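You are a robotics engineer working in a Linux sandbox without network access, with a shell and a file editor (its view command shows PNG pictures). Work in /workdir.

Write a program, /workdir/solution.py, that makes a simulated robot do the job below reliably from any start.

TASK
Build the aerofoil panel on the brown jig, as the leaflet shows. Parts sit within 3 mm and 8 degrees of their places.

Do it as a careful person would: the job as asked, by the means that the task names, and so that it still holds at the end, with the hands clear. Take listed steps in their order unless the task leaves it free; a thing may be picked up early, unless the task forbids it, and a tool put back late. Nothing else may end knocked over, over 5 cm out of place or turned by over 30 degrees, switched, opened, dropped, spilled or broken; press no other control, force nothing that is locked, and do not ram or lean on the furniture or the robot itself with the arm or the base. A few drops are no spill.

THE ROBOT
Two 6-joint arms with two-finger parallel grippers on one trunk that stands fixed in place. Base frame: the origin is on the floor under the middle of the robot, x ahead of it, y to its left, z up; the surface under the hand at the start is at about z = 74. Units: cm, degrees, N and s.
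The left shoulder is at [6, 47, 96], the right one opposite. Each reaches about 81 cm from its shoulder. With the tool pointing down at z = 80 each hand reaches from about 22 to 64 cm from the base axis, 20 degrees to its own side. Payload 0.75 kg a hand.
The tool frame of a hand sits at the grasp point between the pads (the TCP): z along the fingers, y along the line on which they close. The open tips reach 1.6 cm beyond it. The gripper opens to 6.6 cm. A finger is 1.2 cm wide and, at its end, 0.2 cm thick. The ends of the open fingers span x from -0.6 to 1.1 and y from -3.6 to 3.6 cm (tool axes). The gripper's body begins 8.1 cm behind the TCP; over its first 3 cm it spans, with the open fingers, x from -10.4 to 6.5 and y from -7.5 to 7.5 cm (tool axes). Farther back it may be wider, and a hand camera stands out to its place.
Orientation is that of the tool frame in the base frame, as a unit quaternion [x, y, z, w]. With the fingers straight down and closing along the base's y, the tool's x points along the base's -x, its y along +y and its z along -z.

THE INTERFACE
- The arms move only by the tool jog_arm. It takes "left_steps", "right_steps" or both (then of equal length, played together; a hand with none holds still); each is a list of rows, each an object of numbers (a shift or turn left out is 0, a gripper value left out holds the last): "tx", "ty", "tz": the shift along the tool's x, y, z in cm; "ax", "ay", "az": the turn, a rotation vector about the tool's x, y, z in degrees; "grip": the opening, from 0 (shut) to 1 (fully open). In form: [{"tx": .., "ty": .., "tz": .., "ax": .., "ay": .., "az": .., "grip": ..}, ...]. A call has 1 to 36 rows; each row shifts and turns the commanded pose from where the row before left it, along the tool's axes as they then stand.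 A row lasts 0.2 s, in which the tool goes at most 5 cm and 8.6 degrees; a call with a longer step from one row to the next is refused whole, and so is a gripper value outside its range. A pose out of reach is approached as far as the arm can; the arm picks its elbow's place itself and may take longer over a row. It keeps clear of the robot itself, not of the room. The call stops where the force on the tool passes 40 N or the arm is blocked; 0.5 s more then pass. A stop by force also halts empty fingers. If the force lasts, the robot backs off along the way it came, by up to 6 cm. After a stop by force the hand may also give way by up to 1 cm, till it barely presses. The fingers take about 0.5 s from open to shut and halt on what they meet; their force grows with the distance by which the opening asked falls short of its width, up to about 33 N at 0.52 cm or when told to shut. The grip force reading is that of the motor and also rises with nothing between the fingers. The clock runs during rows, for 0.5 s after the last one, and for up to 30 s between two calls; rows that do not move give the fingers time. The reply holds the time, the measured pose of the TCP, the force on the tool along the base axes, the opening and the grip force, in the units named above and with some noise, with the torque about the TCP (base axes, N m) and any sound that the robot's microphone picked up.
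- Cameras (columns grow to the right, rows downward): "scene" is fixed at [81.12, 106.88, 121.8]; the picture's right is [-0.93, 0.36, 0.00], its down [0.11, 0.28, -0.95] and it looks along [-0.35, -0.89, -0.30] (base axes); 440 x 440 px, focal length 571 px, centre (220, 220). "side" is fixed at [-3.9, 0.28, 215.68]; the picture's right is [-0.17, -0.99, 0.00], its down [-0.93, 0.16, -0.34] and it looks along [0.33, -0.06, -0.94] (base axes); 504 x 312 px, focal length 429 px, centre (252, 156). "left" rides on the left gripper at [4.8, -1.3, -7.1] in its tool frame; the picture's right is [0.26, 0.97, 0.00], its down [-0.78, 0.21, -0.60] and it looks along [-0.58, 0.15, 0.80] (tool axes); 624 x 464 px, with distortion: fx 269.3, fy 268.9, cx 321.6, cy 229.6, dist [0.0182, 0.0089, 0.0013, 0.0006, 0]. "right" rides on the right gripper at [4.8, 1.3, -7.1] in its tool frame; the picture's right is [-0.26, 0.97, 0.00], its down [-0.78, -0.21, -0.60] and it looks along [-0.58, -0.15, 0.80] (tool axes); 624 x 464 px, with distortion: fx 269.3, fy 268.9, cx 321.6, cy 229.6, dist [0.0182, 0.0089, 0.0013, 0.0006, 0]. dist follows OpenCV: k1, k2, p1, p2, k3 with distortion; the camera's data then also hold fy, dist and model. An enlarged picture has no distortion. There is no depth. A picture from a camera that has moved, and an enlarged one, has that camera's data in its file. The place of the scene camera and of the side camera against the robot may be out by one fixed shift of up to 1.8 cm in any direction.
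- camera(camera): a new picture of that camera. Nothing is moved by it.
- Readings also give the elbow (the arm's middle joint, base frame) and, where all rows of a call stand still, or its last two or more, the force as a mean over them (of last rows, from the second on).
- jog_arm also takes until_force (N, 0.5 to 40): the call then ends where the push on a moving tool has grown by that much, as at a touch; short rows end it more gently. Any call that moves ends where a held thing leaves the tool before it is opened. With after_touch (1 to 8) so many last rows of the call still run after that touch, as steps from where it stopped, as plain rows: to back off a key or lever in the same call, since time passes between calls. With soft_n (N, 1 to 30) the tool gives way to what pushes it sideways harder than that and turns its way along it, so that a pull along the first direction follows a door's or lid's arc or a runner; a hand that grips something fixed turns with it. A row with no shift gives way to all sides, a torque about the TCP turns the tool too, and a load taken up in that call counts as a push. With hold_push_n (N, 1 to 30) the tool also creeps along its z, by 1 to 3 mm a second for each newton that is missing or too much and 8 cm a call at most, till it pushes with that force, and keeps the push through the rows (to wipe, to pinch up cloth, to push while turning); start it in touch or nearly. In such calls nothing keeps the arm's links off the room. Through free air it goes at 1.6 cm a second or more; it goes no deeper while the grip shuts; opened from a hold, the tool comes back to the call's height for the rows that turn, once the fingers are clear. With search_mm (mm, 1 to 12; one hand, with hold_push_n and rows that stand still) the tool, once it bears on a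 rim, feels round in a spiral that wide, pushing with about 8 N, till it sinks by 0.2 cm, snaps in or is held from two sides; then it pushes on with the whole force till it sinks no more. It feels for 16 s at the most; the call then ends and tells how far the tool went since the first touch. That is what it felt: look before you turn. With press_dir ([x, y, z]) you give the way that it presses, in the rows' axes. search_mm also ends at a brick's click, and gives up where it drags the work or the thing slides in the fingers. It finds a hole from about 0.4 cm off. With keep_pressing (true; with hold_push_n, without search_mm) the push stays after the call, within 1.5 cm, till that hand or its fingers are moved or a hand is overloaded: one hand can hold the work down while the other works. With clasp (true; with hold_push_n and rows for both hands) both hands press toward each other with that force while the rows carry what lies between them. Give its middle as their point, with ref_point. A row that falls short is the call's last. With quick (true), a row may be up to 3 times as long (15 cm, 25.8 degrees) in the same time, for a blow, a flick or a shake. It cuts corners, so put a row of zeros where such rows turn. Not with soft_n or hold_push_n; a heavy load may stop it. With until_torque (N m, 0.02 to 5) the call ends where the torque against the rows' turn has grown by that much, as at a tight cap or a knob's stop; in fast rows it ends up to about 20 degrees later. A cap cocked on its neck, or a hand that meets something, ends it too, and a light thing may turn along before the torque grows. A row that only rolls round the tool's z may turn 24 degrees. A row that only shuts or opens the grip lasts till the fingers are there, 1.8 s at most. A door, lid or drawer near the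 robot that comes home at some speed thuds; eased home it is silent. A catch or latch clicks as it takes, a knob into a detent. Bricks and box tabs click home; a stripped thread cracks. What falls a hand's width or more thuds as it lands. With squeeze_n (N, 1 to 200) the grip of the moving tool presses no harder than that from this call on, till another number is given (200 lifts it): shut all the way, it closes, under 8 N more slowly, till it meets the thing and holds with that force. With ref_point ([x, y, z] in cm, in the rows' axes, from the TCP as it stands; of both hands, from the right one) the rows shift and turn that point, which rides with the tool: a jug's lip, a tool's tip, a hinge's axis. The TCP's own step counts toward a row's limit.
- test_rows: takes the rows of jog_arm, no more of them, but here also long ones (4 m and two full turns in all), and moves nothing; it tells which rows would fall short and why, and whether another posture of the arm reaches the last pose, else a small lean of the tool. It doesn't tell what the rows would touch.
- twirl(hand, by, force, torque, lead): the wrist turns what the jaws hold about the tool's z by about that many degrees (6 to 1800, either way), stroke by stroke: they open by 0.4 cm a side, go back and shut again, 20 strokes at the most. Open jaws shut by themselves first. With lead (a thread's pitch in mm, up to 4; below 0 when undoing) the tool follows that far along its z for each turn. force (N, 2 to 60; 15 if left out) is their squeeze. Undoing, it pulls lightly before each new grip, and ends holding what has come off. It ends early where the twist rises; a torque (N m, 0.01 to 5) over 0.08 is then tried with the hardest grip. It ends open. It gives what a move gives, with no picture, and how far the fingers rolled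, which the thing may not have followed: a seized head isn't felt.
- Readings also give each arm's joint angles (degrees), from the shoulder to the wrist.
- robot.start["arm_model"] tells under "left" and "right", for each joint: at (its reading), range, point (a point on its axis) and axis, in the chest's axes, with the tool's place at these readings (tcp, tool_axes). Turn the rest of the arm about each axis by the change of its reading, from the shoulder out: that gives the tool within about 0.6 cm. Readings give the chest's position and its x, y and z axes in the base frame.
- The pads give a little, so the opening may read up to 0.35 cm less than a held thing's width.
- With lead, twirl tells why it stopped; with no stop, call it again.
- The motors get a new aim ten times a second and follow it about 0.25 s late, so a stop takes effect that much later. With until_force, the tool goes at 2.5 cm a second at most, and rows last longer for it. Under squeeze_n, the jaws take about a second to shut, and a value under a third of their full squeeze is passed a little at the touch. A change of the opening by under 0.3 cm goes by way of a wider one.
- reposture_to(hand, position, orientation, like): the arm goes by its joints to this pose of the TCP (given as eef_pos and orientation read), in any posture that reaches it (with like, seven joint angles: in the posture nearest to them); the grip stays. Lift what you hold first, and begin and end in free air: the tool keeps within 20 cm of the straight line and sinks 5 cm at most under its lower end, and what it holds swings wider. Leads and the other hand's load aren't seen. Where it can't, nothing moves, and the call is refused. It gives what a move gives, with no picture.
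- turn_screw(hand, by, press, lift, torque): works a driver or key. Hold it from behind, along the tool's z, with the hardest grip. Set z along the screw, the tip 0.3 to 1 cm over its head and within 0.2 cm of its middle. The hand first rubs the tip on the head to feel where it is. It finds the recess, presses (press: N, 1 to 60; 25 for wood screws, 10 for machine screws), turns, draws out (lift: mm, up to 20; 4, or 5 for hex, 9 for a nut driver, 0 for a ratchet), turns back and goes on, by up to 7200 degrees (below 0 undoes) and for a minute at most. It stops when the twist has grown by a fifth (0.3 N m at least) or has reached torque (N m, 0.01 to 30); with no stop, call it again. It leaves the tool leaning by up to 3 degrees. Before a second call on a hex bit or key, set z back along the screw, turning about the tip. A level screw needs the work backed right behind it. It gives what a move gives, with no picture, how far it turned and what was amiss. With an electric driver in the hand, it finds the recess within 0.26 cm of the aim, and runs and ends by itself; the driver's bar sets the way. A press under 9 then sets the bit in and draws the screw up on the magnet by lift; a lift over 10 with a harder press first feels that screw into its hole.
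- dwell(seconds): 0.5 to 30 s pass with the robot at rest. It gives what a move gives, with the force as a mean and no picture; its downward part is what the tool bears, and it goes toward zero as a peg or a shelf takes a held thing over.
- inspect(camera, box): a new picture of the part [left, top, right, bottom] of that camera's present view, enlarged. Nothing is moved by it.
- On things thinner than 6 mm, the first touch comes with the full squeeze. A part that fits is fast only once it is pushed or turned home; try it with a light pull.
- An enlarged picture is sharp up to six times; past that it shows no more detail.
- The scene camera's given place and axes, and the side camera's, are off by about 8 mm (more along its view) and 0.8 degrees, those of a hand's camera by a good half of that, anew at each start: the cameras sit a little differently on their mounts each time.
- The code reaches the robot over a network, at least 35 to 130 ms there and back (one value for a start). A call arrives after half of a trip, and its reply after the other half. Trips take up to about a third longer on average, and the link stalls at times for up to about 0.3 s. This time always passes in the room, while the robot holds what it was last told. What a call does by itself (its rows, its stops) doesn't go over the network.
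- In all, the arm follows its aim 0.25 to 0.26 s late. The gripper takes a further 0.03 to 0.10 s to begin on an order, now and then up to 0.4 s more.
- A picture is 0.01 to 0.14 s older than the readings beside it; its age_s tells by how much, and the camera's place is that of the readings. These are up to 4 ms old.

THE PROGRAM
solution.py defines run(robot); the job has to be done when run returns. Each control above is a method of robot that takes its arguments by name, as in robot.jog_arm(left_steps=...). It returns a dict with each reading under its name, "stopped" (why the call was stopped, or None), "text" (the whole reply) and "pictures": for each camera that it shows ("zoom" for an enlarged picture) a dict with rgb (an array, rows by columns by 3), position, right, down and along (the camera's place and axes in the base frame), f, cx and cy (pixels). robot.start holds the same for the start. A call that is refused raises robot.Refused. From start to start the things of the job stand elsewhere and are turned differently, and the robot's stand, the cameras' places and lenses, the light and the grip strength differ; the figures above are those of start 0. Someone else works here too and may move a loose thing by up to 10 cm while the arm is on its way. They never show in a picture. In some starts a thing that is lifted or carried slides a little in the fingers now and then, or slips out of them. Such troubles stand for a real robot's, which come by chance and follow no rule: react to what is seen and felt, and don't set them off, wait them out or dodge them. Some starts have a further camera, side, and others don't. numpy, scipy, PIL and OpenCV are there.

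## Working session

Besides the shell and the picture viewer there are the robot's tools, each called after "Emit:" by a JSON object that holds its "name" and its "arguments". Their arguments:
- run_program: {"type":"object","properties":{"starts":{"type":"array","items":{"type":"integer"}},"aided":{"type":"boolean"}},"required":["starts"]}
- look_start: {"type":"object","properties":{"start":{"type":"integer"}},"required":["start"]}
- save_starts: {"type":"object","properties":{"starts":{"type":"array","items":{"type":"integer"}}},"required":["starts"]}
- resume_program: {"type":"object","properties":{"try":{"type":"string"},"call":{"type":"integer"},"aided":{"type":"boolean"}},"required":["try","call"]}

Start 0 reads:
time: 0.0
left_eef_pos: [28.21, 6.66, 107.9]
left_orientation: [0.001, 1.0, 0.01, -0.005]
left_force: [0.1, -0.1, 1.4]
left_torque: [0.01, -0.02, 0.02]
left_grip_width: 6.6
left_gripper_force: 0.0
left_joint angles: [61.1, 23.1, 0.0, 54.2, 0.1, 104.0, 61.0]
left_elbow: [14.31, 31.9, 121.29]
right_eef_pos: [35.63, -21.86, 101.32]
right_orientation: [-0.002, 1.0, -0.006, -0.008]
right_force: [0.4, 0.5, 0.0]
right_torque: [-0.01, -0.03, 0.04]
right_grip_width: 6.6
right_gripper_force: 0.0
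right_joint angles: [40.3, 6.8, 0.0, 90.4, 0.1, 83.9, 40.1]
right_elbow: [13.18, -40.9, 125.08]
chest position: [0.01, 0.01, 96.02]
chest axes: [[1.0, 0.0004, 0.0], [-0.0004, 1.0, 0.0], [0.0, 0.0, 1.0]]
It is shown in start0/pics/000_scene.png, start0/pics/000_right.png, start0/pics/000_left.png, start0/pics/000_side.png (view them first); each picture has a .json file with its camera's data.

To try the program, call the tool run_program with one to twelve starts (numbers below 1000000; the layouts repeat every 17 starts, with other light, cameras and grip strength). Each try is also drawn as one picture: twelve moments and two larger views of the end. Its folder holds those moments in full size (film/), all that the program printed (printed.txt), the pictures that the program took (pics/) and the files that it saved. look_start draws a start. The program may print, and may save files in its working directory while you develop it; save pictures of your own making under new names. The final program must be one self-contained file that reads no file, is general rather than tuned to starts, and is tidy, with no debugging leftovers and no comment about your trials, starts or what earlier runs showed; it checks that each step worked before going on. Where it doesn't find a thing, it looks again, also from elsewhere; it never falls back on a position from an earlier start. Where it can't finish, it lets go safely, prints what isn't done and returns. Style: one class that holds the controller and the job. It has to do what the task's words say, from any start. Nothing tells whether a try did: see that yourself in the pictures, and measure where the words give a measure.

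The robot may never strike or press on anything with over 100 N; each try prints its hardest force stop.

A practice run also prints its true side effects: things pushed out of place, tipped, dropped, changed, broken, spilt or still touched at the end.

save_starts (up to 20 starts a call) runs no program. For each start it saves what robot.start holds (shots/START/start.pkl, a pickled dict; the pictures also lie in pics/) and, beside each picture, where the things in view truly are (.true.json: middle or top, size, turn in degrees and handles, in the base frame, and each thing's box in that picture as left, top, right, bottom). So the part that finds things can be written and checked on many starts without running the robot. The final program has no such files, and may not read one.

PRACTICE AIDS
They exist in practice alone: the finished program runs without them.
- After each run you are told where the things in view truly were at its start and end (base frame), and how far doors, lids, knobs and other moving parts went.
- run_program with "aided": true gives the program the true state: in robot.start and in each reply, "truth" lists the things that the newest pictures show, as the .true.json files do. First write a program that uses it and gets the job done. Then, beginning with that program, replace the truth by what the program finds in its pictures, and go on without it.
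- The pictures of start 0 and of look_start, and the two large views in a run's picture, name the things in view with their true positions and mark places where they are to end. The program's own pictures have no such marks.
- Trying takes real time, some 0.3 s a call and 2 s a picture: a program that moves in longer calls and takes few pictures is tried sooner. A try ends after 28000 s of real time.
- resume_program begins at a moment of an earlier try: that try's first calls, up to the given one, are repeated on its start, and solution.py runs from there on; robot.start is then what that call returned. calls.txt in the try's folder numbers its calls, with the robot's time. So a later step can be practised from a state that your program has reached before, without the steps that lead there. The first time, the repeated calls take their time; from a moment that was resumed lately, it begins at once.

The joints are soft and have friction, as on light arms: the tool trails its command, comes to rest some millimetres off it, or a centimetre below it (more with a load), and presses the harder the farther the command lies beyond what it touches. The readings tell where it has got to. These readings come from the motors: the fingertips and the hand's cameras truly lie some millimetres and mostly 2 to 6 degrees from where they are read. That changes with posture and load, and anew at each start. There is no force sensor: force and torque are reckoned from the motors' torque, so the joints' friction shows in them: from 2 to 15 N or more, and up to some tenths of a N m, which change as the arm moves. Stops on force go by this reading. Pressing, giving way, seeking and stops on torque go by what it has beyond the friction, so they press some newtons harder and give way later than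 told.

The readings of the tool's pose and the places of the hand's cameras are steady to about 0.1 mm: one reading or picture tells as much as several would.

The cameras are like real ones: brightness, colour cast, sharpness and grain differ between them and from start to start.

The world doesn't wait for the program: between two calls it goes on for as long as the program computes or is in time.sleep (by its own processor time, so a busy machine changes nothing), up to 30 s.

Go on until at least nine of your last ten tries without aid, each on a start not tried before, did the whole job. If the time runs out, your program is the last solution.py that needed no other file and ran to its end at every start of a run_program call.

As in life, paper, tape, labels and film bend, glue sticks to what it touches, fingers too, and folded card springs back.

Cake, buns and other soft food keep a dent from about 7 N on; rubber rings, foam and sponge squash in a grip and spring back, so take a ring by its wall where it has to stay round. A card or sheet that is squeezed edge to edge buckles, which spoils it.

```bash
cd /workdir; ls -laR . | head -60; cat start0/pics/*.json; nproc; free -g; python3 -V
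```

```text
.:
total 16
drwxr-xr-x  4 agent agent 4096 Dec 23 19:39 .
drwxr-xr-x 22 root  root  4096 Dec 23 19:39 ..
drwxr-xr-x  2 agent agent 4096 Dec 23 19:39 pics
drwxr-xr-x  3 agent agent 4096 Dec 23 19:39 start0

./pics:
total 8
drwxr-xr-x 2 agent agent 4096 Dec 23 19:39 .
drwxr-xr-x 4 agent agent 4096 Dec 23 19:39 ..

./start0:
total 12
drwxr-xr-x 3 agent agent 4096 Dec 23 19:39 .
drwxr-xr-x 4 agent agent 4096 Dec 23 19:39 ..
drwxr-xr-x 2 agent agent 4096 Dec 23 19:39 pics

./start0/pics:
total 1484
drwxr-xr-x 2 agent agent   4096 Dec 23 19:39 .
drwxr-xr-x 3 agent agent   4096 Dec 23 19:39 ..
-rw-r--r-- 1 agent agent    271 Jan  1  1970 000_left.json
-rw-r--r-- 1 agent agent 459567 Jan  1  1970 000_left.png
-rw-r--r-- 1 agent agent    275 Jan  1  1970 000_right.json
-rw-r--r-- 1 agent agent 402577 Jan  1  1970 000_right.png
-rw-r--r-- 1 agent agent    196 Jan  1  1970 000_scene.json
-rw-r--r-- 1 agent agent 340222 Jan  1  1970 000_scene.png
-rw-r--r-- 1 agent agent    194 Jan  1  1970 000_side.json
-rw-r--r-- 1 agent agent 278920 Jan  1  1970 000_side.png
{"position": [23.48, 5.15, 115.02], "right": [-0.2536, 0.967, 0.0213], "down": [0.7834, 0.1925, 0.5909], "along": [0.5674, 0.1665, -0.8064], "f": 269.3, "cx": 321.6, "cy": 229.6, "fy": 268.9, "dist": [0.0182, 0.0089, 0.0013, 0.0006, 0], "model": "radial", "age_s": 0.104}{"position": [30.96, -20.52, 108.41], "right": [0.2531, 0.9673, -0.0158], "down": [0.7859, -0.196, 0.5864], "along": [0.5642, -0.1608, -0.8098], "f": 269.3, "cx": 321.6, "cy": 229.6, "fy": 268.9, "dist": [0.0182, 0.0089, 0.0013, 0.0006, 0], "model": "radial", "age_s": 0.105}{"position": [81.12, 106.88, 121.8], "right": [-0.9319, 0.3627, 0.0], "down": [0.1091, 0.2804, -0.9537], "along": [-0.3459, -0.8887, -0.3009], "f": 571.0, "cx": 220.0, "cy": 220.0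, "age_s": 0.107}{"position": [-3.9, 0.28, 215.68], "right": [-0.1709, -0.9853, 0.0], "down": [-0.927, 0.1608, -0.3389], "along": [0.3339, -0.0579, -0.9408], "f": 428.6, "cx": 252.0, "cy": 156.0, "age_s": 0.128}2
               total        used        free      shared  buff/cache   available
Mem:               3           0           3           0           0           3
Swap:              0           0           0
Python 3.13.15
```

View /workdir/start0/pics/000_scene.png

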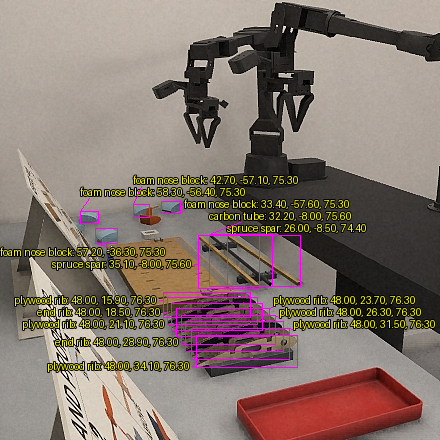

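View /workdir/start0/pics/000_right.png

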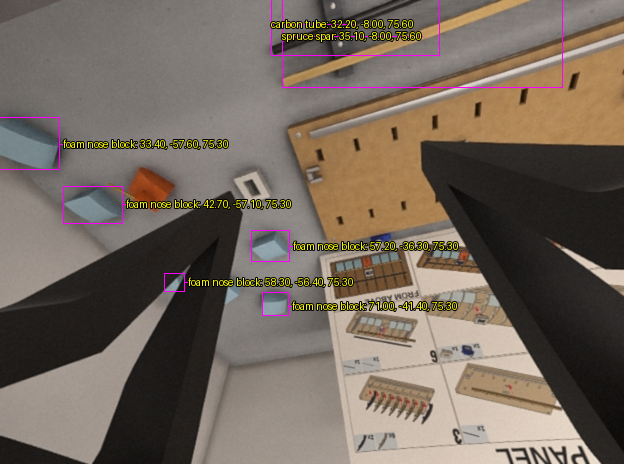

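View /workdir/start0/pics/000_left.png

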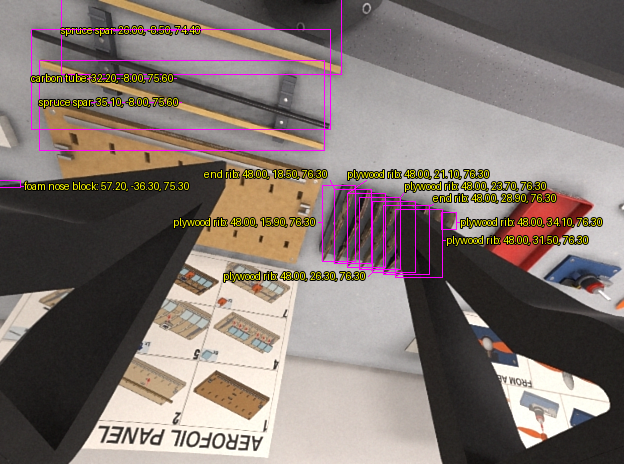

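View /workdir/start0/pics/000_side.png

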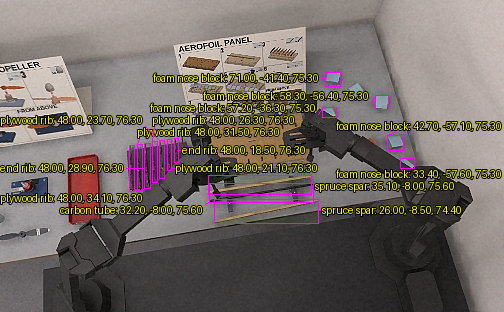

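Emit:
{"name": "save_starts", "arguments": {"starts": [0,1,2,3,4,5,6,7,8,9,10,11,12,13,14,15,16]}}

```text
shots/0: start.pkl, pics/000_scene.true.json, pics/000_right.true.json, pics/000_left.true.json, pics/000_side.true.json
shots/1: start.pkl, pics/000_scene.true.json, pics/000_right.true.json, pics/000_left.true.json, pics/000_side.true.json
shots/2: start.pkl, pics/000_scene.true.json, pics/000_right.true.json, pics/000_left.true.json, pics/000_side.true.json
shots/3: start.pkl, pics/000_scene.true.json, pics/000_right.true.json, pics/000_left.true.json, pics/000_side.true.json
shots/4: start.pkl, pics/000_scene.true.json, pics/000_right.true.json, pics/000_left.true.json, pics/000_side.true.json
shots/5: start.pkl, pics/000_scene.true.json, pics/000_right.true.json, pics/000_left.true.json, pics/000_side.true.json
shots/6: start.pkl, pics/000_scene.true.json, pics/000_right.true.json, pics/000_left.true.json, pics/000_side.true.json
shots/7: start.pkl, pics/000_scene.true.json, pics/000_right.true.json, pics/000_left.true.json, pics/000_side.true.json
shots/8: start.pkl, pics/000_scene.true.json, pics/000_right.true.json, pics/000_left.true.json, pics/000_side.true.json
shots/9: start.pkl, pics/000_scene.true.json, pics/000_right.true.json, pics/000_left.true.json, pics/000_side.true.json
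shots/10: start.pkl, pics/000_scene.true.json, pics/000_right.true.json, pics/000_left.true.json, pics/000_side.true.json
shots/11: start.pkl, pics/000_scene.true.json, pics/000_right.true.json, pics/000_left.true.json, pics/000_side.true.json
shots/12: start.pkl, pics/000_scene.true.json, pics/000_right.true.json, pics/000_left.true.json, pics/000_side.true.json
shots/13: start.pkl, pics/000_scene.true.json, pics/000_right.true.json, pics/000_left.true.json, pics/000_side.true.json
shots/14: start.pkl, pics/000_scene.true.json, pics/000_right.true.json, pics/000_left.true.json, pics/000_side.true.json
shots/15: start.pkl, pics/000_scene.true.json, pics/000_right.true.json, pics/000_left.true.json, pics/000_side.true.json
shots/16: start.pkl, pics/000_scene.true.json, pics/000_right.true.json, pics/000_left.true.json, pics/000_side.true.json
```

```bash
cd /workdir; ls shots/0 shots/0/pics; for f in shots/0/pics/*.true.json; do echo $f; cat $f; echo; done; python3 -c "
import pickle
d=pickle.load(open('shots/0/start.pkl','rb'))
for k,v in d.items():
    if k=='pictures':
        for c,p in v.items(): print(c,{a:(b if a!='rgb' else b.shape) for a,b in p.items()})
    else: print(k,v)
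"; pip list 2>/dev/null
```

```text
shots/0:
pics
start.pkl

shots/0/pics:
000_left.json
000_left.png
000_left.true.json
000_right.json
000_right.png
000_right.true.json
000_scene.json
000_scene.png
000_scene.true.json
000_side.json
000_side.png
000_side.true.json
shots/0/pics/000_left.true.json
{"time_s": 0.0, "things": [{"name": "plywood rib", "centre": [48.0, 34.1, 76.3], "size": [0.4, 17.0, 3.7], "yaw": -90.0, "tilt": 0, "foot_top_z": [74.5, 78.2], "box": [441, 212, 456, 229]}, {"name": "plywood rib", "centre": [48.0, 31.5, 76.3], "size": [0.4, 17.0, 3.7], "yaw": -90.0, "tilt": 0, "foot_top_z": [74.5, 78.2], "box": [395, 209, 442, 277]}, {"name": "end rib", "centre": [48.0, 28.9, 76.3], "size": [0.6, 17.0, 3.7], "yaw": -90.0, "tilt": 0, "foot_top_z": [74.5, 78.2], "box": [383, 205, 429, 274]}, {"name": "plywood rib", "centre": [48.0, 26.3, 76.3], "size": [0.4, 17.0, 3.7], "yaw": -90.0, "tilt": 0, "foot_top_z": [74.5, 78.2], "box": [372, 201, 415, 272]}, {"name": "plywood rib", "centre": [48.0, 23.7, 76.3], "size": [0.4, 17.0, 3.7], "yaw": -90.0, "tilt": 0, "foot_top_z": [74.5, 78.2], "box": [359, 197, 400, 269]}, {"name": "plywood rib", "centre": [48.0, 21.1, 76.3], "size": [0.4, 17.0, 3.7], "yaw": -90.0, "tilt": 0, "foot_top_z": [74.5, 78.2], "box": [347, 193, 385, 267]}, {"name": "end rib", "centre": [48.0, 18.5, 76.3], "size": [0.6, 17.0, 3.7], "yaw": -90.0, "tilt": 0, "foot_top_z": [74.5, 78.2], "box": [334, 189, 371, 263]}, {"name": "plywood rib", "centre": [48.0, 15.9, 76.3], "size": [0.4, 17.0, 3.7], "yaw": -90.0, "tilt": 0, "foot_top_z": [74.5, 78.2], "box": [322, 185, 355, 261]}, {"name": "spruce spar", "centre": [26.0, -8.5, 74.4], "size": [35.2, 0.8, 0.8], "yaw": -88.0, "tilt": 90, "foot_top_z": [74.0, 74.8], "box": [61, -13, 341, 74]}, {"name": "spruce spar",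 "centre": [35.1, -8.0, 75.6], "size": [35.2, 0.8, 0.8], "yaw": -90.0, "tilt": 0, "foot_top_z": [75.2, 76.0], "box": [39, 60, 324, 150]}, {"name": "carbon tube", "centre": [32.2, -8.0, 75.6], "size": [35.2, 0.8, 0.8], "yaw": -90.0, "tilt": 11, "foot_top_z": [75.1, 76.1], "box": [31, 29, 330, 129]}, {"name": "foam nose block", "centre": [58.3, -56.4, 75.3], "size": [4.1, 4.5, 2.6], "yaw": -106.0, "tilt": 0, "foot_top_z": [74.0, 76.6]}, {"name": "foam nose block", "centre": [71.0, -41.4, 75.3], "size": [4.1, 4.5, 2.6], "yaw": 154.0, "tilt": 0, "foot_top_z": [74.0, 76.6]}, {"name": "foam nose block", "centre": [33.4, -57.6, 75.3], "size": [4.1, 4.5, 2.6], "yaw": 123.0, "tilt": 0, "foot_top_z": [74.0, 76.6]}, {"name": "foam nose block", "centre": [57.2, -36.3, 75.3], "size": [4.1, 4.5, 2.6], "yaw": 99.0, "tilt": 0, "foot_top_z": [74.0, 76.6], "box": [-7, 180, 20, 187]}, {"name": "foam nose block", "centre": [42.7, -57.1, 75.3], "size": [4.1, 4.5, 2.6], "yaw": 92.0, "tilt": 0, "foot_top_z": [74.0, 76.6]}]}
shots/0/pics/000_right.true.json
{"time_s": 0.0, "things": [{"name": "plywood rib", "centre": [48.0, 34.1, 76.3], "size": [0.4, 17.0, 3.7], "yaw": -90.0, "tilt": 0, "foot_top_z": [74.5, 78.2]}, {"name": "plywood rib", "centre": [48.0, 31.5, 76.3], "size": [0.4, 17.0, 3.7], "yaw": -90.0, "tilt": 0, "foot_top_z": [74.5, 78.2]}, {"name": "end rib", "centre": [48.0, 28.9, 76.3], "size": [0.6, 17.0, 3.7], "yaw": -90.0, "tilt": 0, "foot_top_z": [74.5, 78.2]}, {"name": "plywood rib", "centre": [48.0, 26.3, 76.3], "size": [0.4, 17.0, 3.7], "yaw": -90.0, "tilt": 0, "foot_top_z": [74.5, 78.2]}, {"name": "plywood rib", "centre": [48.0, 23.7, 76.3], "size": [0.4, 17.0, 3.7], "yaw": -90.0, "tilt": 0, "foot_top_z": [74.5, 78.2]}, {"name": "plywood rib", "centre": [48.0, 21.1, 76.3], "size":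 [0.4, 17.0, 3.7], "yaw": -90.0, "tilt": 0, "foot_top_z": [74.5, 78.2]}, {"name": "end rib", "centre": [48.0, 18.5, 76.3], "size": [0.6, 17.0, 3.7], "yaw": -90.0, "tilt": 0, "foot_top_z": [74.5, 78.2]}, {"name": "plywood rib", "centre": [48.0, 15.9, 76.3], "size": [0.4, 17.0, 3.7], "yaw": -90.0, "tilt": 0, "foot_top_z": [74.5, 78.2]}, {"name": "spruce spar", "centre": [26.0, -8.5, 74.4], "size": [35.2, 0.8, 0.8], "yaw": -88.0, "tilt": 90, "foot_top_z": [74.0, 74.8]}, {"name": "spruce spar", "centre": [35.1, -8.0, 75.6], "size": [35.2, 0.8, 0.8], "yaw": -90.0, "tilt": 0, "foot_top_z": [75.2, 76.0], "box": [282, -12, 562, 87]}, {"name": "carbon tube", "centre": [32.2, -8.0, 75.6], "size": [35.2, 0.8, 0.8], "yaw": -90.0, "tilt": 11, "foot_top_z": [75.1, 76.1], "box": [271, -7, 439, 55]}, {"name": "foam nose block", "centre": [58.3, -56.4, 75.3], "size": [4.1, 4.5, 2.6], "yaw": -106.0, "tilt": 0, "foot_top_z": [74.0, 76.6], "box": [164, 273, 184, 291]}, {"name": "foam nose block", "centre": [71.0, -41.4, 75.3], "size": [4.1, 4.5, 2.6], "yaw": 154.0, "tilt": 0, "foot_top_z": [74.0, 76.6], "box": [262, 292, 288, 315]}, {"name": "foam nose block", "centre": [33.4, -57.6, 75.3], "size": [4.1, 4.5, 2.6], "yaw": 123.0, "tilt": 0, "foot_top_z": [74.0, 76.6], "box": [-8, 117, 59, 169]}, {"name": "foam nose block", "centre": [57.2, -36.3, 75.3], "size": [4.1, 4.5, 2.6], "yaw": 99.0, "tilt": 0, "foot_top_z": [74.0, 76.6], "box": [251, 230, 289, 261]}, {"name": "foam nose block", "centre": [42.7, -57.1, 75.3], "size": [4.1, 4.5, 2.6], "yaw": 92.0, "tilt": 0, "foot_top_z": [74.0, 76.6], "box": [63, 186, 122, 223]}]}
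shots/0/pics/000_scene.true.json
{"time_s": 0.0, "things": [{"name": "plywood rib", "centre": [48.0, 34.1, 76.3], "size": [0.4, 17.0, 3.7], "yaw": -90.0, "tilt": 0, "foot_top_z": [74.5, 78.2], "box": [196, 335, 297, 367]}, {"name": "plywood rib", "centre": [48.0, 31.5, 76.3], "size": [0.4, 17.0, 3.7], "yaw": -90.0, "tilt": 0, "foot_top_z": [74.5, 78.2], "box": [191, 328, 289, 359]}, {"name": "end rib", "centre": [48.0, 28.9, 76.3], "size": [0.6, 17.0, 3.7], "yaw": -90.0, "tilt": 0, "foot_top_z": [74.5, 78.2], "box": [185, 321, 283, 351]}, {"name": "plywood rib", "centre": [48.0, 26.3, 76.3], "size": [0.4, 17.0, 3.7], "yaw": -90.0, "tilt": 0, "foot_top_z": [74.5, 78.2], "box": [181, 315, 275, 344]}, {"name": "plywood rib", "centre": [48.0, 23.7, 76.3], "size": [0.4, 17.0, 3.7], "yaw": -90.0, "tilt": 0, "foot_top_z": [74.5, 78.2], "box": [176, 308, 269, 336]}, {"name": "plywood rib", "centre": [48.0, 21.1, 76.3], "size": [0.4, 17.0, 3.7], "yaw": -90.0, "tilt": 0, "foot_top_z": [74.5, 78.2], "box": [171, 303, 262, 330]}, {"name": "end rib", "centre": [48.0, 18.5, 76.3], "size": [0.6, 17.0, 3.7], "yaw": -90.0, "tilt": 0, "foot_top_z": [74.5, 78.2], "box": [167, 297, 257, 324]}, {"name": "plywood rib", "centre": [48.0, 15.9, 76.3], "size": [0.4, 17.0, 3.7], "yaw": -90.0, "tilt": 0, "foot_top_z": [74.5, 78.2], "box": [163, 292, 250, 317]}, {"name": "spruce spar", "centre": [26.0, -8.5, 74.4], "size": [35.2, 0.8, 0.8], "yaw": -88.0, "tilt": 90, "foot_top_z": [74.0, 74.8], "box": [227, 235, 300, 286]}, {"name": "spruce spar", "centre": [35.1, -8.0, 75.6], "size": [35.2, 0.8, 0.8], "yaw": -90.0, "tilt": 0, "foot_top_z": [75.2, 76.0], "box": [198, 235, 259, 288]}, {"name": "carbon tube", "centre": [32.2, -8.0, 75.6], "size": [35.2, 0.8, 0.8], "yaw": -90.0, "tilt": 11, "foot_top_z":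 [75.1, 76.1], "box": [209, 234, 272, 286]}, {"name": "foam nose block", "centre": [58.3, -56.4, 75.3], "size": [4.1, 4.5, 2.6], "yaw": -106.0, "tilt": 0, "foot_top_z": [74.0, 76.6], "box": [80, 211, 98, 223]}, {"name": "foam nose block", "centre": [71.0, -41.4, 75.3], "size": [4.1, 4.5, 2.6], "yaw": 154.0, "tilt": 0, "foot_top_z": [74.0, 76.6]}, {"name": "foam nose block", "centre": [33.4, -57.6, 75.3], "size": [4.1, 4.5, 2.6], "yaw": 123.0, "tilt": 0, "foot_top_z": [74.0, 76.6], "box": [161, 201, 180, 213]}, {"name": "foam nose block", "centre": [57.2, -36.3, 75.3], "size": [4.1, 4.5, 2.6], "yaw": 99.0, "tilt": 0, "foot_top_z": [74.0, 76.6], "box": [95, 228, 117, 243]}, {"name": "foam nose block", "centre": [42.7, -57.1, 75.3], "size": [4.1, 4.5, 2.6], "yaw": 92.0, "tilt": 0, "foot_top_z": [74.0, 76.6], "box": [133, 204, 149, 217]}]}
shots/0/pics/000_side.true.json
{"time_s": 0.0, "things": [{"name": "plywood rib", "centre": [48.0, 34.1, 76.3], "size": [0.4, 17.0, 3.7], "yaw": -90.0, "tilt": 0, "foot_top_z": [74.5, 78.2], "box": [129, 145, 134, 191]}, {"name": "plywood rib", "centre": [48.0, 31.5, 76.3], "size": [0.4, 17.0, 3.7], "yaw": -90.0, "tilt": 0, "foot_top_z": [74.5, 78.2], "box": [137, 144, 142, 190]}, {"name": "end rib", "centre": [48.0, 28.9, 76.3], "size": [0.6, 17.0, 3.7], "yaw": -90.0, "tilt": 0, "foot_top_z": [74.5, 78.2], "box": [144, 143, 150, 188]}, {"name": "plywood rib", "centre": [48.0, 26.3, 76.3], "size": [0.4, 17.0, 3.7], "yaw": -90.0, "tilt": 0, "foot_top_z": [74.5, 78.2], "box": [152, 141, 157, 182]}, {"name": "plywood rib", "centre": [48.0, 23.7, 76.3], "size": [0.4, 17.0, 3.7], "yaw": -90.0, "tilt": 0, "foot_top_z": [74.5, 78.2], "box": [159, 140, 164, 178]}, {"name": "plywood rib", "centre": [48.0, 21.1, 76.3], "size": [0.4, 17.0, 3.7], "yaw":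 -90.0, "tilt": 0, "foot_top_z": [74.5, 78.2], "box": [167, 139, 171, 170]}, {"name": "end rib", "centre": [48.0, 18.5, 76.3], "size": [0.6, 17.0, 3.7], "yaw": -90.0, "tilt": 0, "foot_top_z": [74.5, 78.2], "box": [174, 138, 178, 162]}, {"name": "plywood rib", "centre": [48.0, 15.9, 76.3], "size": [0.4, 17.0, 3.7], "yaw": -90.0, "tilt": 0, "foot_top_z": [74.5, 78.2]}, {"name": "spruce spar", "centre": [26.0, -8.5, 74.4], "size": [35.2, 0.8, 0.8], "yaw": -88.0, "tilt": 90, "foot_top_z": [74.0, 74.8], "box": [214, 199, 318, 223]}, {"name": "spruce spar", "centre": [35.1, -8.0, 75.6], "size": [35.2, 0.8, 0.8], "yaw": -90.0, "tilt": 0, "foot_top_z": [75.2, 76.0], "box": [208, 175, 311, 194]}, {"name": "carbon tube", "centre": [32.2, -8.0, 75.6], "size": [35.2, 0.8, 0.8], "yaw": -90.0, "tilt": 11, "foot_top_z": [75.1, 76.1], "box": [209, 183, 313, 202]}, {"name": "foam nose block", "centre": [58.3, -56.4, 75.3], "size": [4.1, 4.5, 2.6], "yaw": -106.0, "tilt": 0, "foot_top_z": [74.0, 76.6], "box": [375, 95, 388, 109]}, {"name": "foam nose block", "centre": [71.0, -41.4, 75.3], "size": [4.1, 4.5, 2.6], "yaw": 154.0, "tilt": 0, "foot_top_z": [74.0, 76.6], "box": [325, 72, 340, 86]}, {"name": "foam nose block", "centre": [33.4, -57.6, 75.3], "size": [4.1, 4.5, 2.6], "yaw": 123.0, "tilt": 0, "foot_top_z": [74.0, 76.6], "box": [400, 158, 414, 168]}, {"name": "foam nose block", "centre": [57.2, -36.3, 75.3], "size": [4.1, 4.5, 2.6], "yaw": 99.0, "tilt": 0, "foot_top_z": [74.0, 76.6], "box": [322, 107, 336, 117]}, {"name": "foam nose block", "centre": [42.7, -57.1, 75.3], "size": [4.1, 4.5, 2.6], "yaw": 92.0, "tilt": 0, "foot_top_z": [74.0, 76.6], "box": [387, 135, 403, 150]}]}
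stopped None
text time: 0.0
left_eef_pos: [28.21, 6.66, 107.9]
left_orientation: [0.001, 1.0, 0.01, -0.005]
left_force: [0.1, -0.1, 1.4]
left_torque: [0.01, -0.02, 0.02]
left_grip_width: 6.6
left_gripper_force: 0.0
left_joint angles: [61.1, 23.1, 0.0, 54.2, 0.1, 104.0, 61.0]
left_elbow: [14.31, 31.9, 121.29]
right_eef_pos: [35.63, -21.86, 101.32]
right_orientation: [-0.002, 1.0, -0.006, -0.008]
right_force: [0.4, 0.5, 0.0]
right_torque: [-0.01, -0.03, 0.04]
right_grip_width: 6.6
right_gripper_force: 0.0
right_joint angles: [40.3, 6.8, 0.0, 90.4, 0.1, 83.9, 40.1]
right_elbow: [13.18, -40.9, 125.08]
chest position: [0.01, 0.01, 96.02]
chest axes: [[1.0, 0.0004, 0.0], [-0.0004, 1.0, 0.0], [0.0, 0.0, 1.0]]
time 0.0
left_eef_pos [28.21, 6.66, 107.9]
left_orientation [0.001, 1.0, 0.01, -0.005]
left_force [0.1, -0.1, 1.4]
left_torque [0.01, -0.02, 0.02]
left_grip_width 6.6
left_gripper_force 0.0
left_joint angles [61.1, 23.1, 0.0, 54.2, 0.1, 104.0, 61.0]
left_elbow [14.31, 31.9, 121.29]
right_eef_pos [35.63, -21.86, 101.32]
right_orientation [-0.002, 1.0, -0.006, -0.008]
right_force [0.4, 0.5, 0.0]
right_torque [-0.01, -0.03, 0.04]
right_grip_width 6.6
right_gripper_force 0.0
right_joint angles [40.3, 6.8, 0.0, 90.4, 0.1, 83.9, 40.1]
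right_elbow [13.18, -40.9, 125.08]
chest position [0.01, 0.01, 96.02]
chest axes [[1.0, 0.0004, 0.0], [-0.0004, 1.0, 0.0], [0.0, 0.0, 1.0]]
scene {'position': array([ 81.12, 106.88, 121.8 ]), 'right': array([-0.9319,  0.3627,  0.    ]), 'down': array([ 0.1091,  0.2804, -0.9537]), 'along': array([-0.3459, -0.8887, -0.3009]), 'f': 571.0, 'cx': 220.0, 'cy': 220.0, 'age_s': 0.107, 'rgb': (440, 440, 3)}
right {'position': array([ 30.96, -20.52, 108.41]), 'right': array([ 0.2531,  0.9673, -0.0158]), 'down': array([ 0.7859, -0.196 ,  0.5864]), 'along': array([ 0.5642, -0.1608, -0.8098]), 'f': 269.3, 'cx': 321.6, 'cy': 229.6, 'fy': 268.9, 'dist': array([0.0182, 0.0089, 0.0013, 0.0006, 0.    ]), 'model': 'radial', 'age_s': 0.105, 'rgb': (464, 624, 3)}
left {'position': array([ 23.48,   5.15, 115.02]), 'right': array([-0.2536,  0.967 ,  0.0213]), 'down': array([0.7834, 0.1925, 0.5909]), 'along': array([ 0.5674,  0.1665, -0.8064]), 'f': 269.3, 'cx': 321.6, 'cy': 229.6, 'fy': 268.9, 'dist': array([0.0182, 0.0089, 0.0013, 0.0006, 0.    ]), 'model': 'radial', 'age_s': 0.104, 'rgb': (464, 624, 3)}
side {'position': array([ -3.9 ,   0.28, 215.68]), 'right': array([-0.1709, -0.9853,  0.    ]), 'down': array([-0.927 ,  0.1608, -0.3389]), 'along': array([ 0.3339, -0.0579, -0.9408]), 'f': 428.6, 'cx': 252.0, 'cy': 156.0, 'age_s': 0.128, 'rgb': (312, 504, 3)}
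arm_model {'left': {'at': [61.15, 23.07, 0.0, 54.23, 0.07, 103.99, 60.97], 'range': [[-175.0, 175.0], [-104.0, 70.0], [0.0, 0.0], [2.0, 178.0], [-175.0, 175.0], [-105.0, 126.0], [-175.0, 175.0]], 'point': [[6.0, 47.0, -4.81], [6.0, 47.0, 0.0], [6.0, 47.0, 0.0], [14.32, 31.9, 25.27], [23.73, 14.82, 29.67], [28.44, 6.27, 31.86], [28.31, 6.47, 21.39]], 'axis': [[0.0, 0.0, -1.0], [0.8759, 0.4826, 0.0], [0.0, 0.0, 0.0], [0.8759, 0.4826, 0.0], [-0.4707, 0.8544, -0.2199], [0.876, 0.4823, -0.0012], [0.0119, -0.0191, 0.9997]], 'slides': [False, False, False, False, False, False, False], 'tcp': [28.21, 6.65, 11.9], 'tool_axes': [[-0.9999, 0.0025, 0.0112], [0.0027, 0.9998, 0.0191], [-0.0111, 0.0191, -0.9998]]}, 'right': {'at': [40.31, 6.84, 0.0, 90.43, 0.08, 83.87, 40.1], 'range': [[-175.0, 175.0], [-104.0, 70.0], [0.0, 0.0], [2.0, 178.0], [-175.0, 175.0], [-105.0, 126.0], [-175.0, 175.0]], 'point': [[6.0, -47.0, -4.8], [6.0, -47.0, 0.0], [6.0, -47.0, 0.0], [13.23, -40.86, 29.08], [28.36, -28.03, 26.55], [35.93, -21.61, 25.29], [35.76, -21.74, 14.81]], 'axis': [[0.0, 0.0, 1.0], [-0.6469, 0.7626, 0.0], [0.0, 0.0, 0.0], [-0.6469, 0.7626, 0.0], [0.7565, 0.6417, -0.1264], [-0.6468, 0.7627, 0.0013], [-0.0159, -0.0118, -0.9998]], 'slides': [False, False, False, False, False, False, False], 'tcp': [35.61, -21.85, 5.31], 'tool_axes': [[-0.9999, -0.0027, 0.0152], [-0.0028, 0.9999, -0.0117], [-0.0151, -0.0118, -0.9998]]}}
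```

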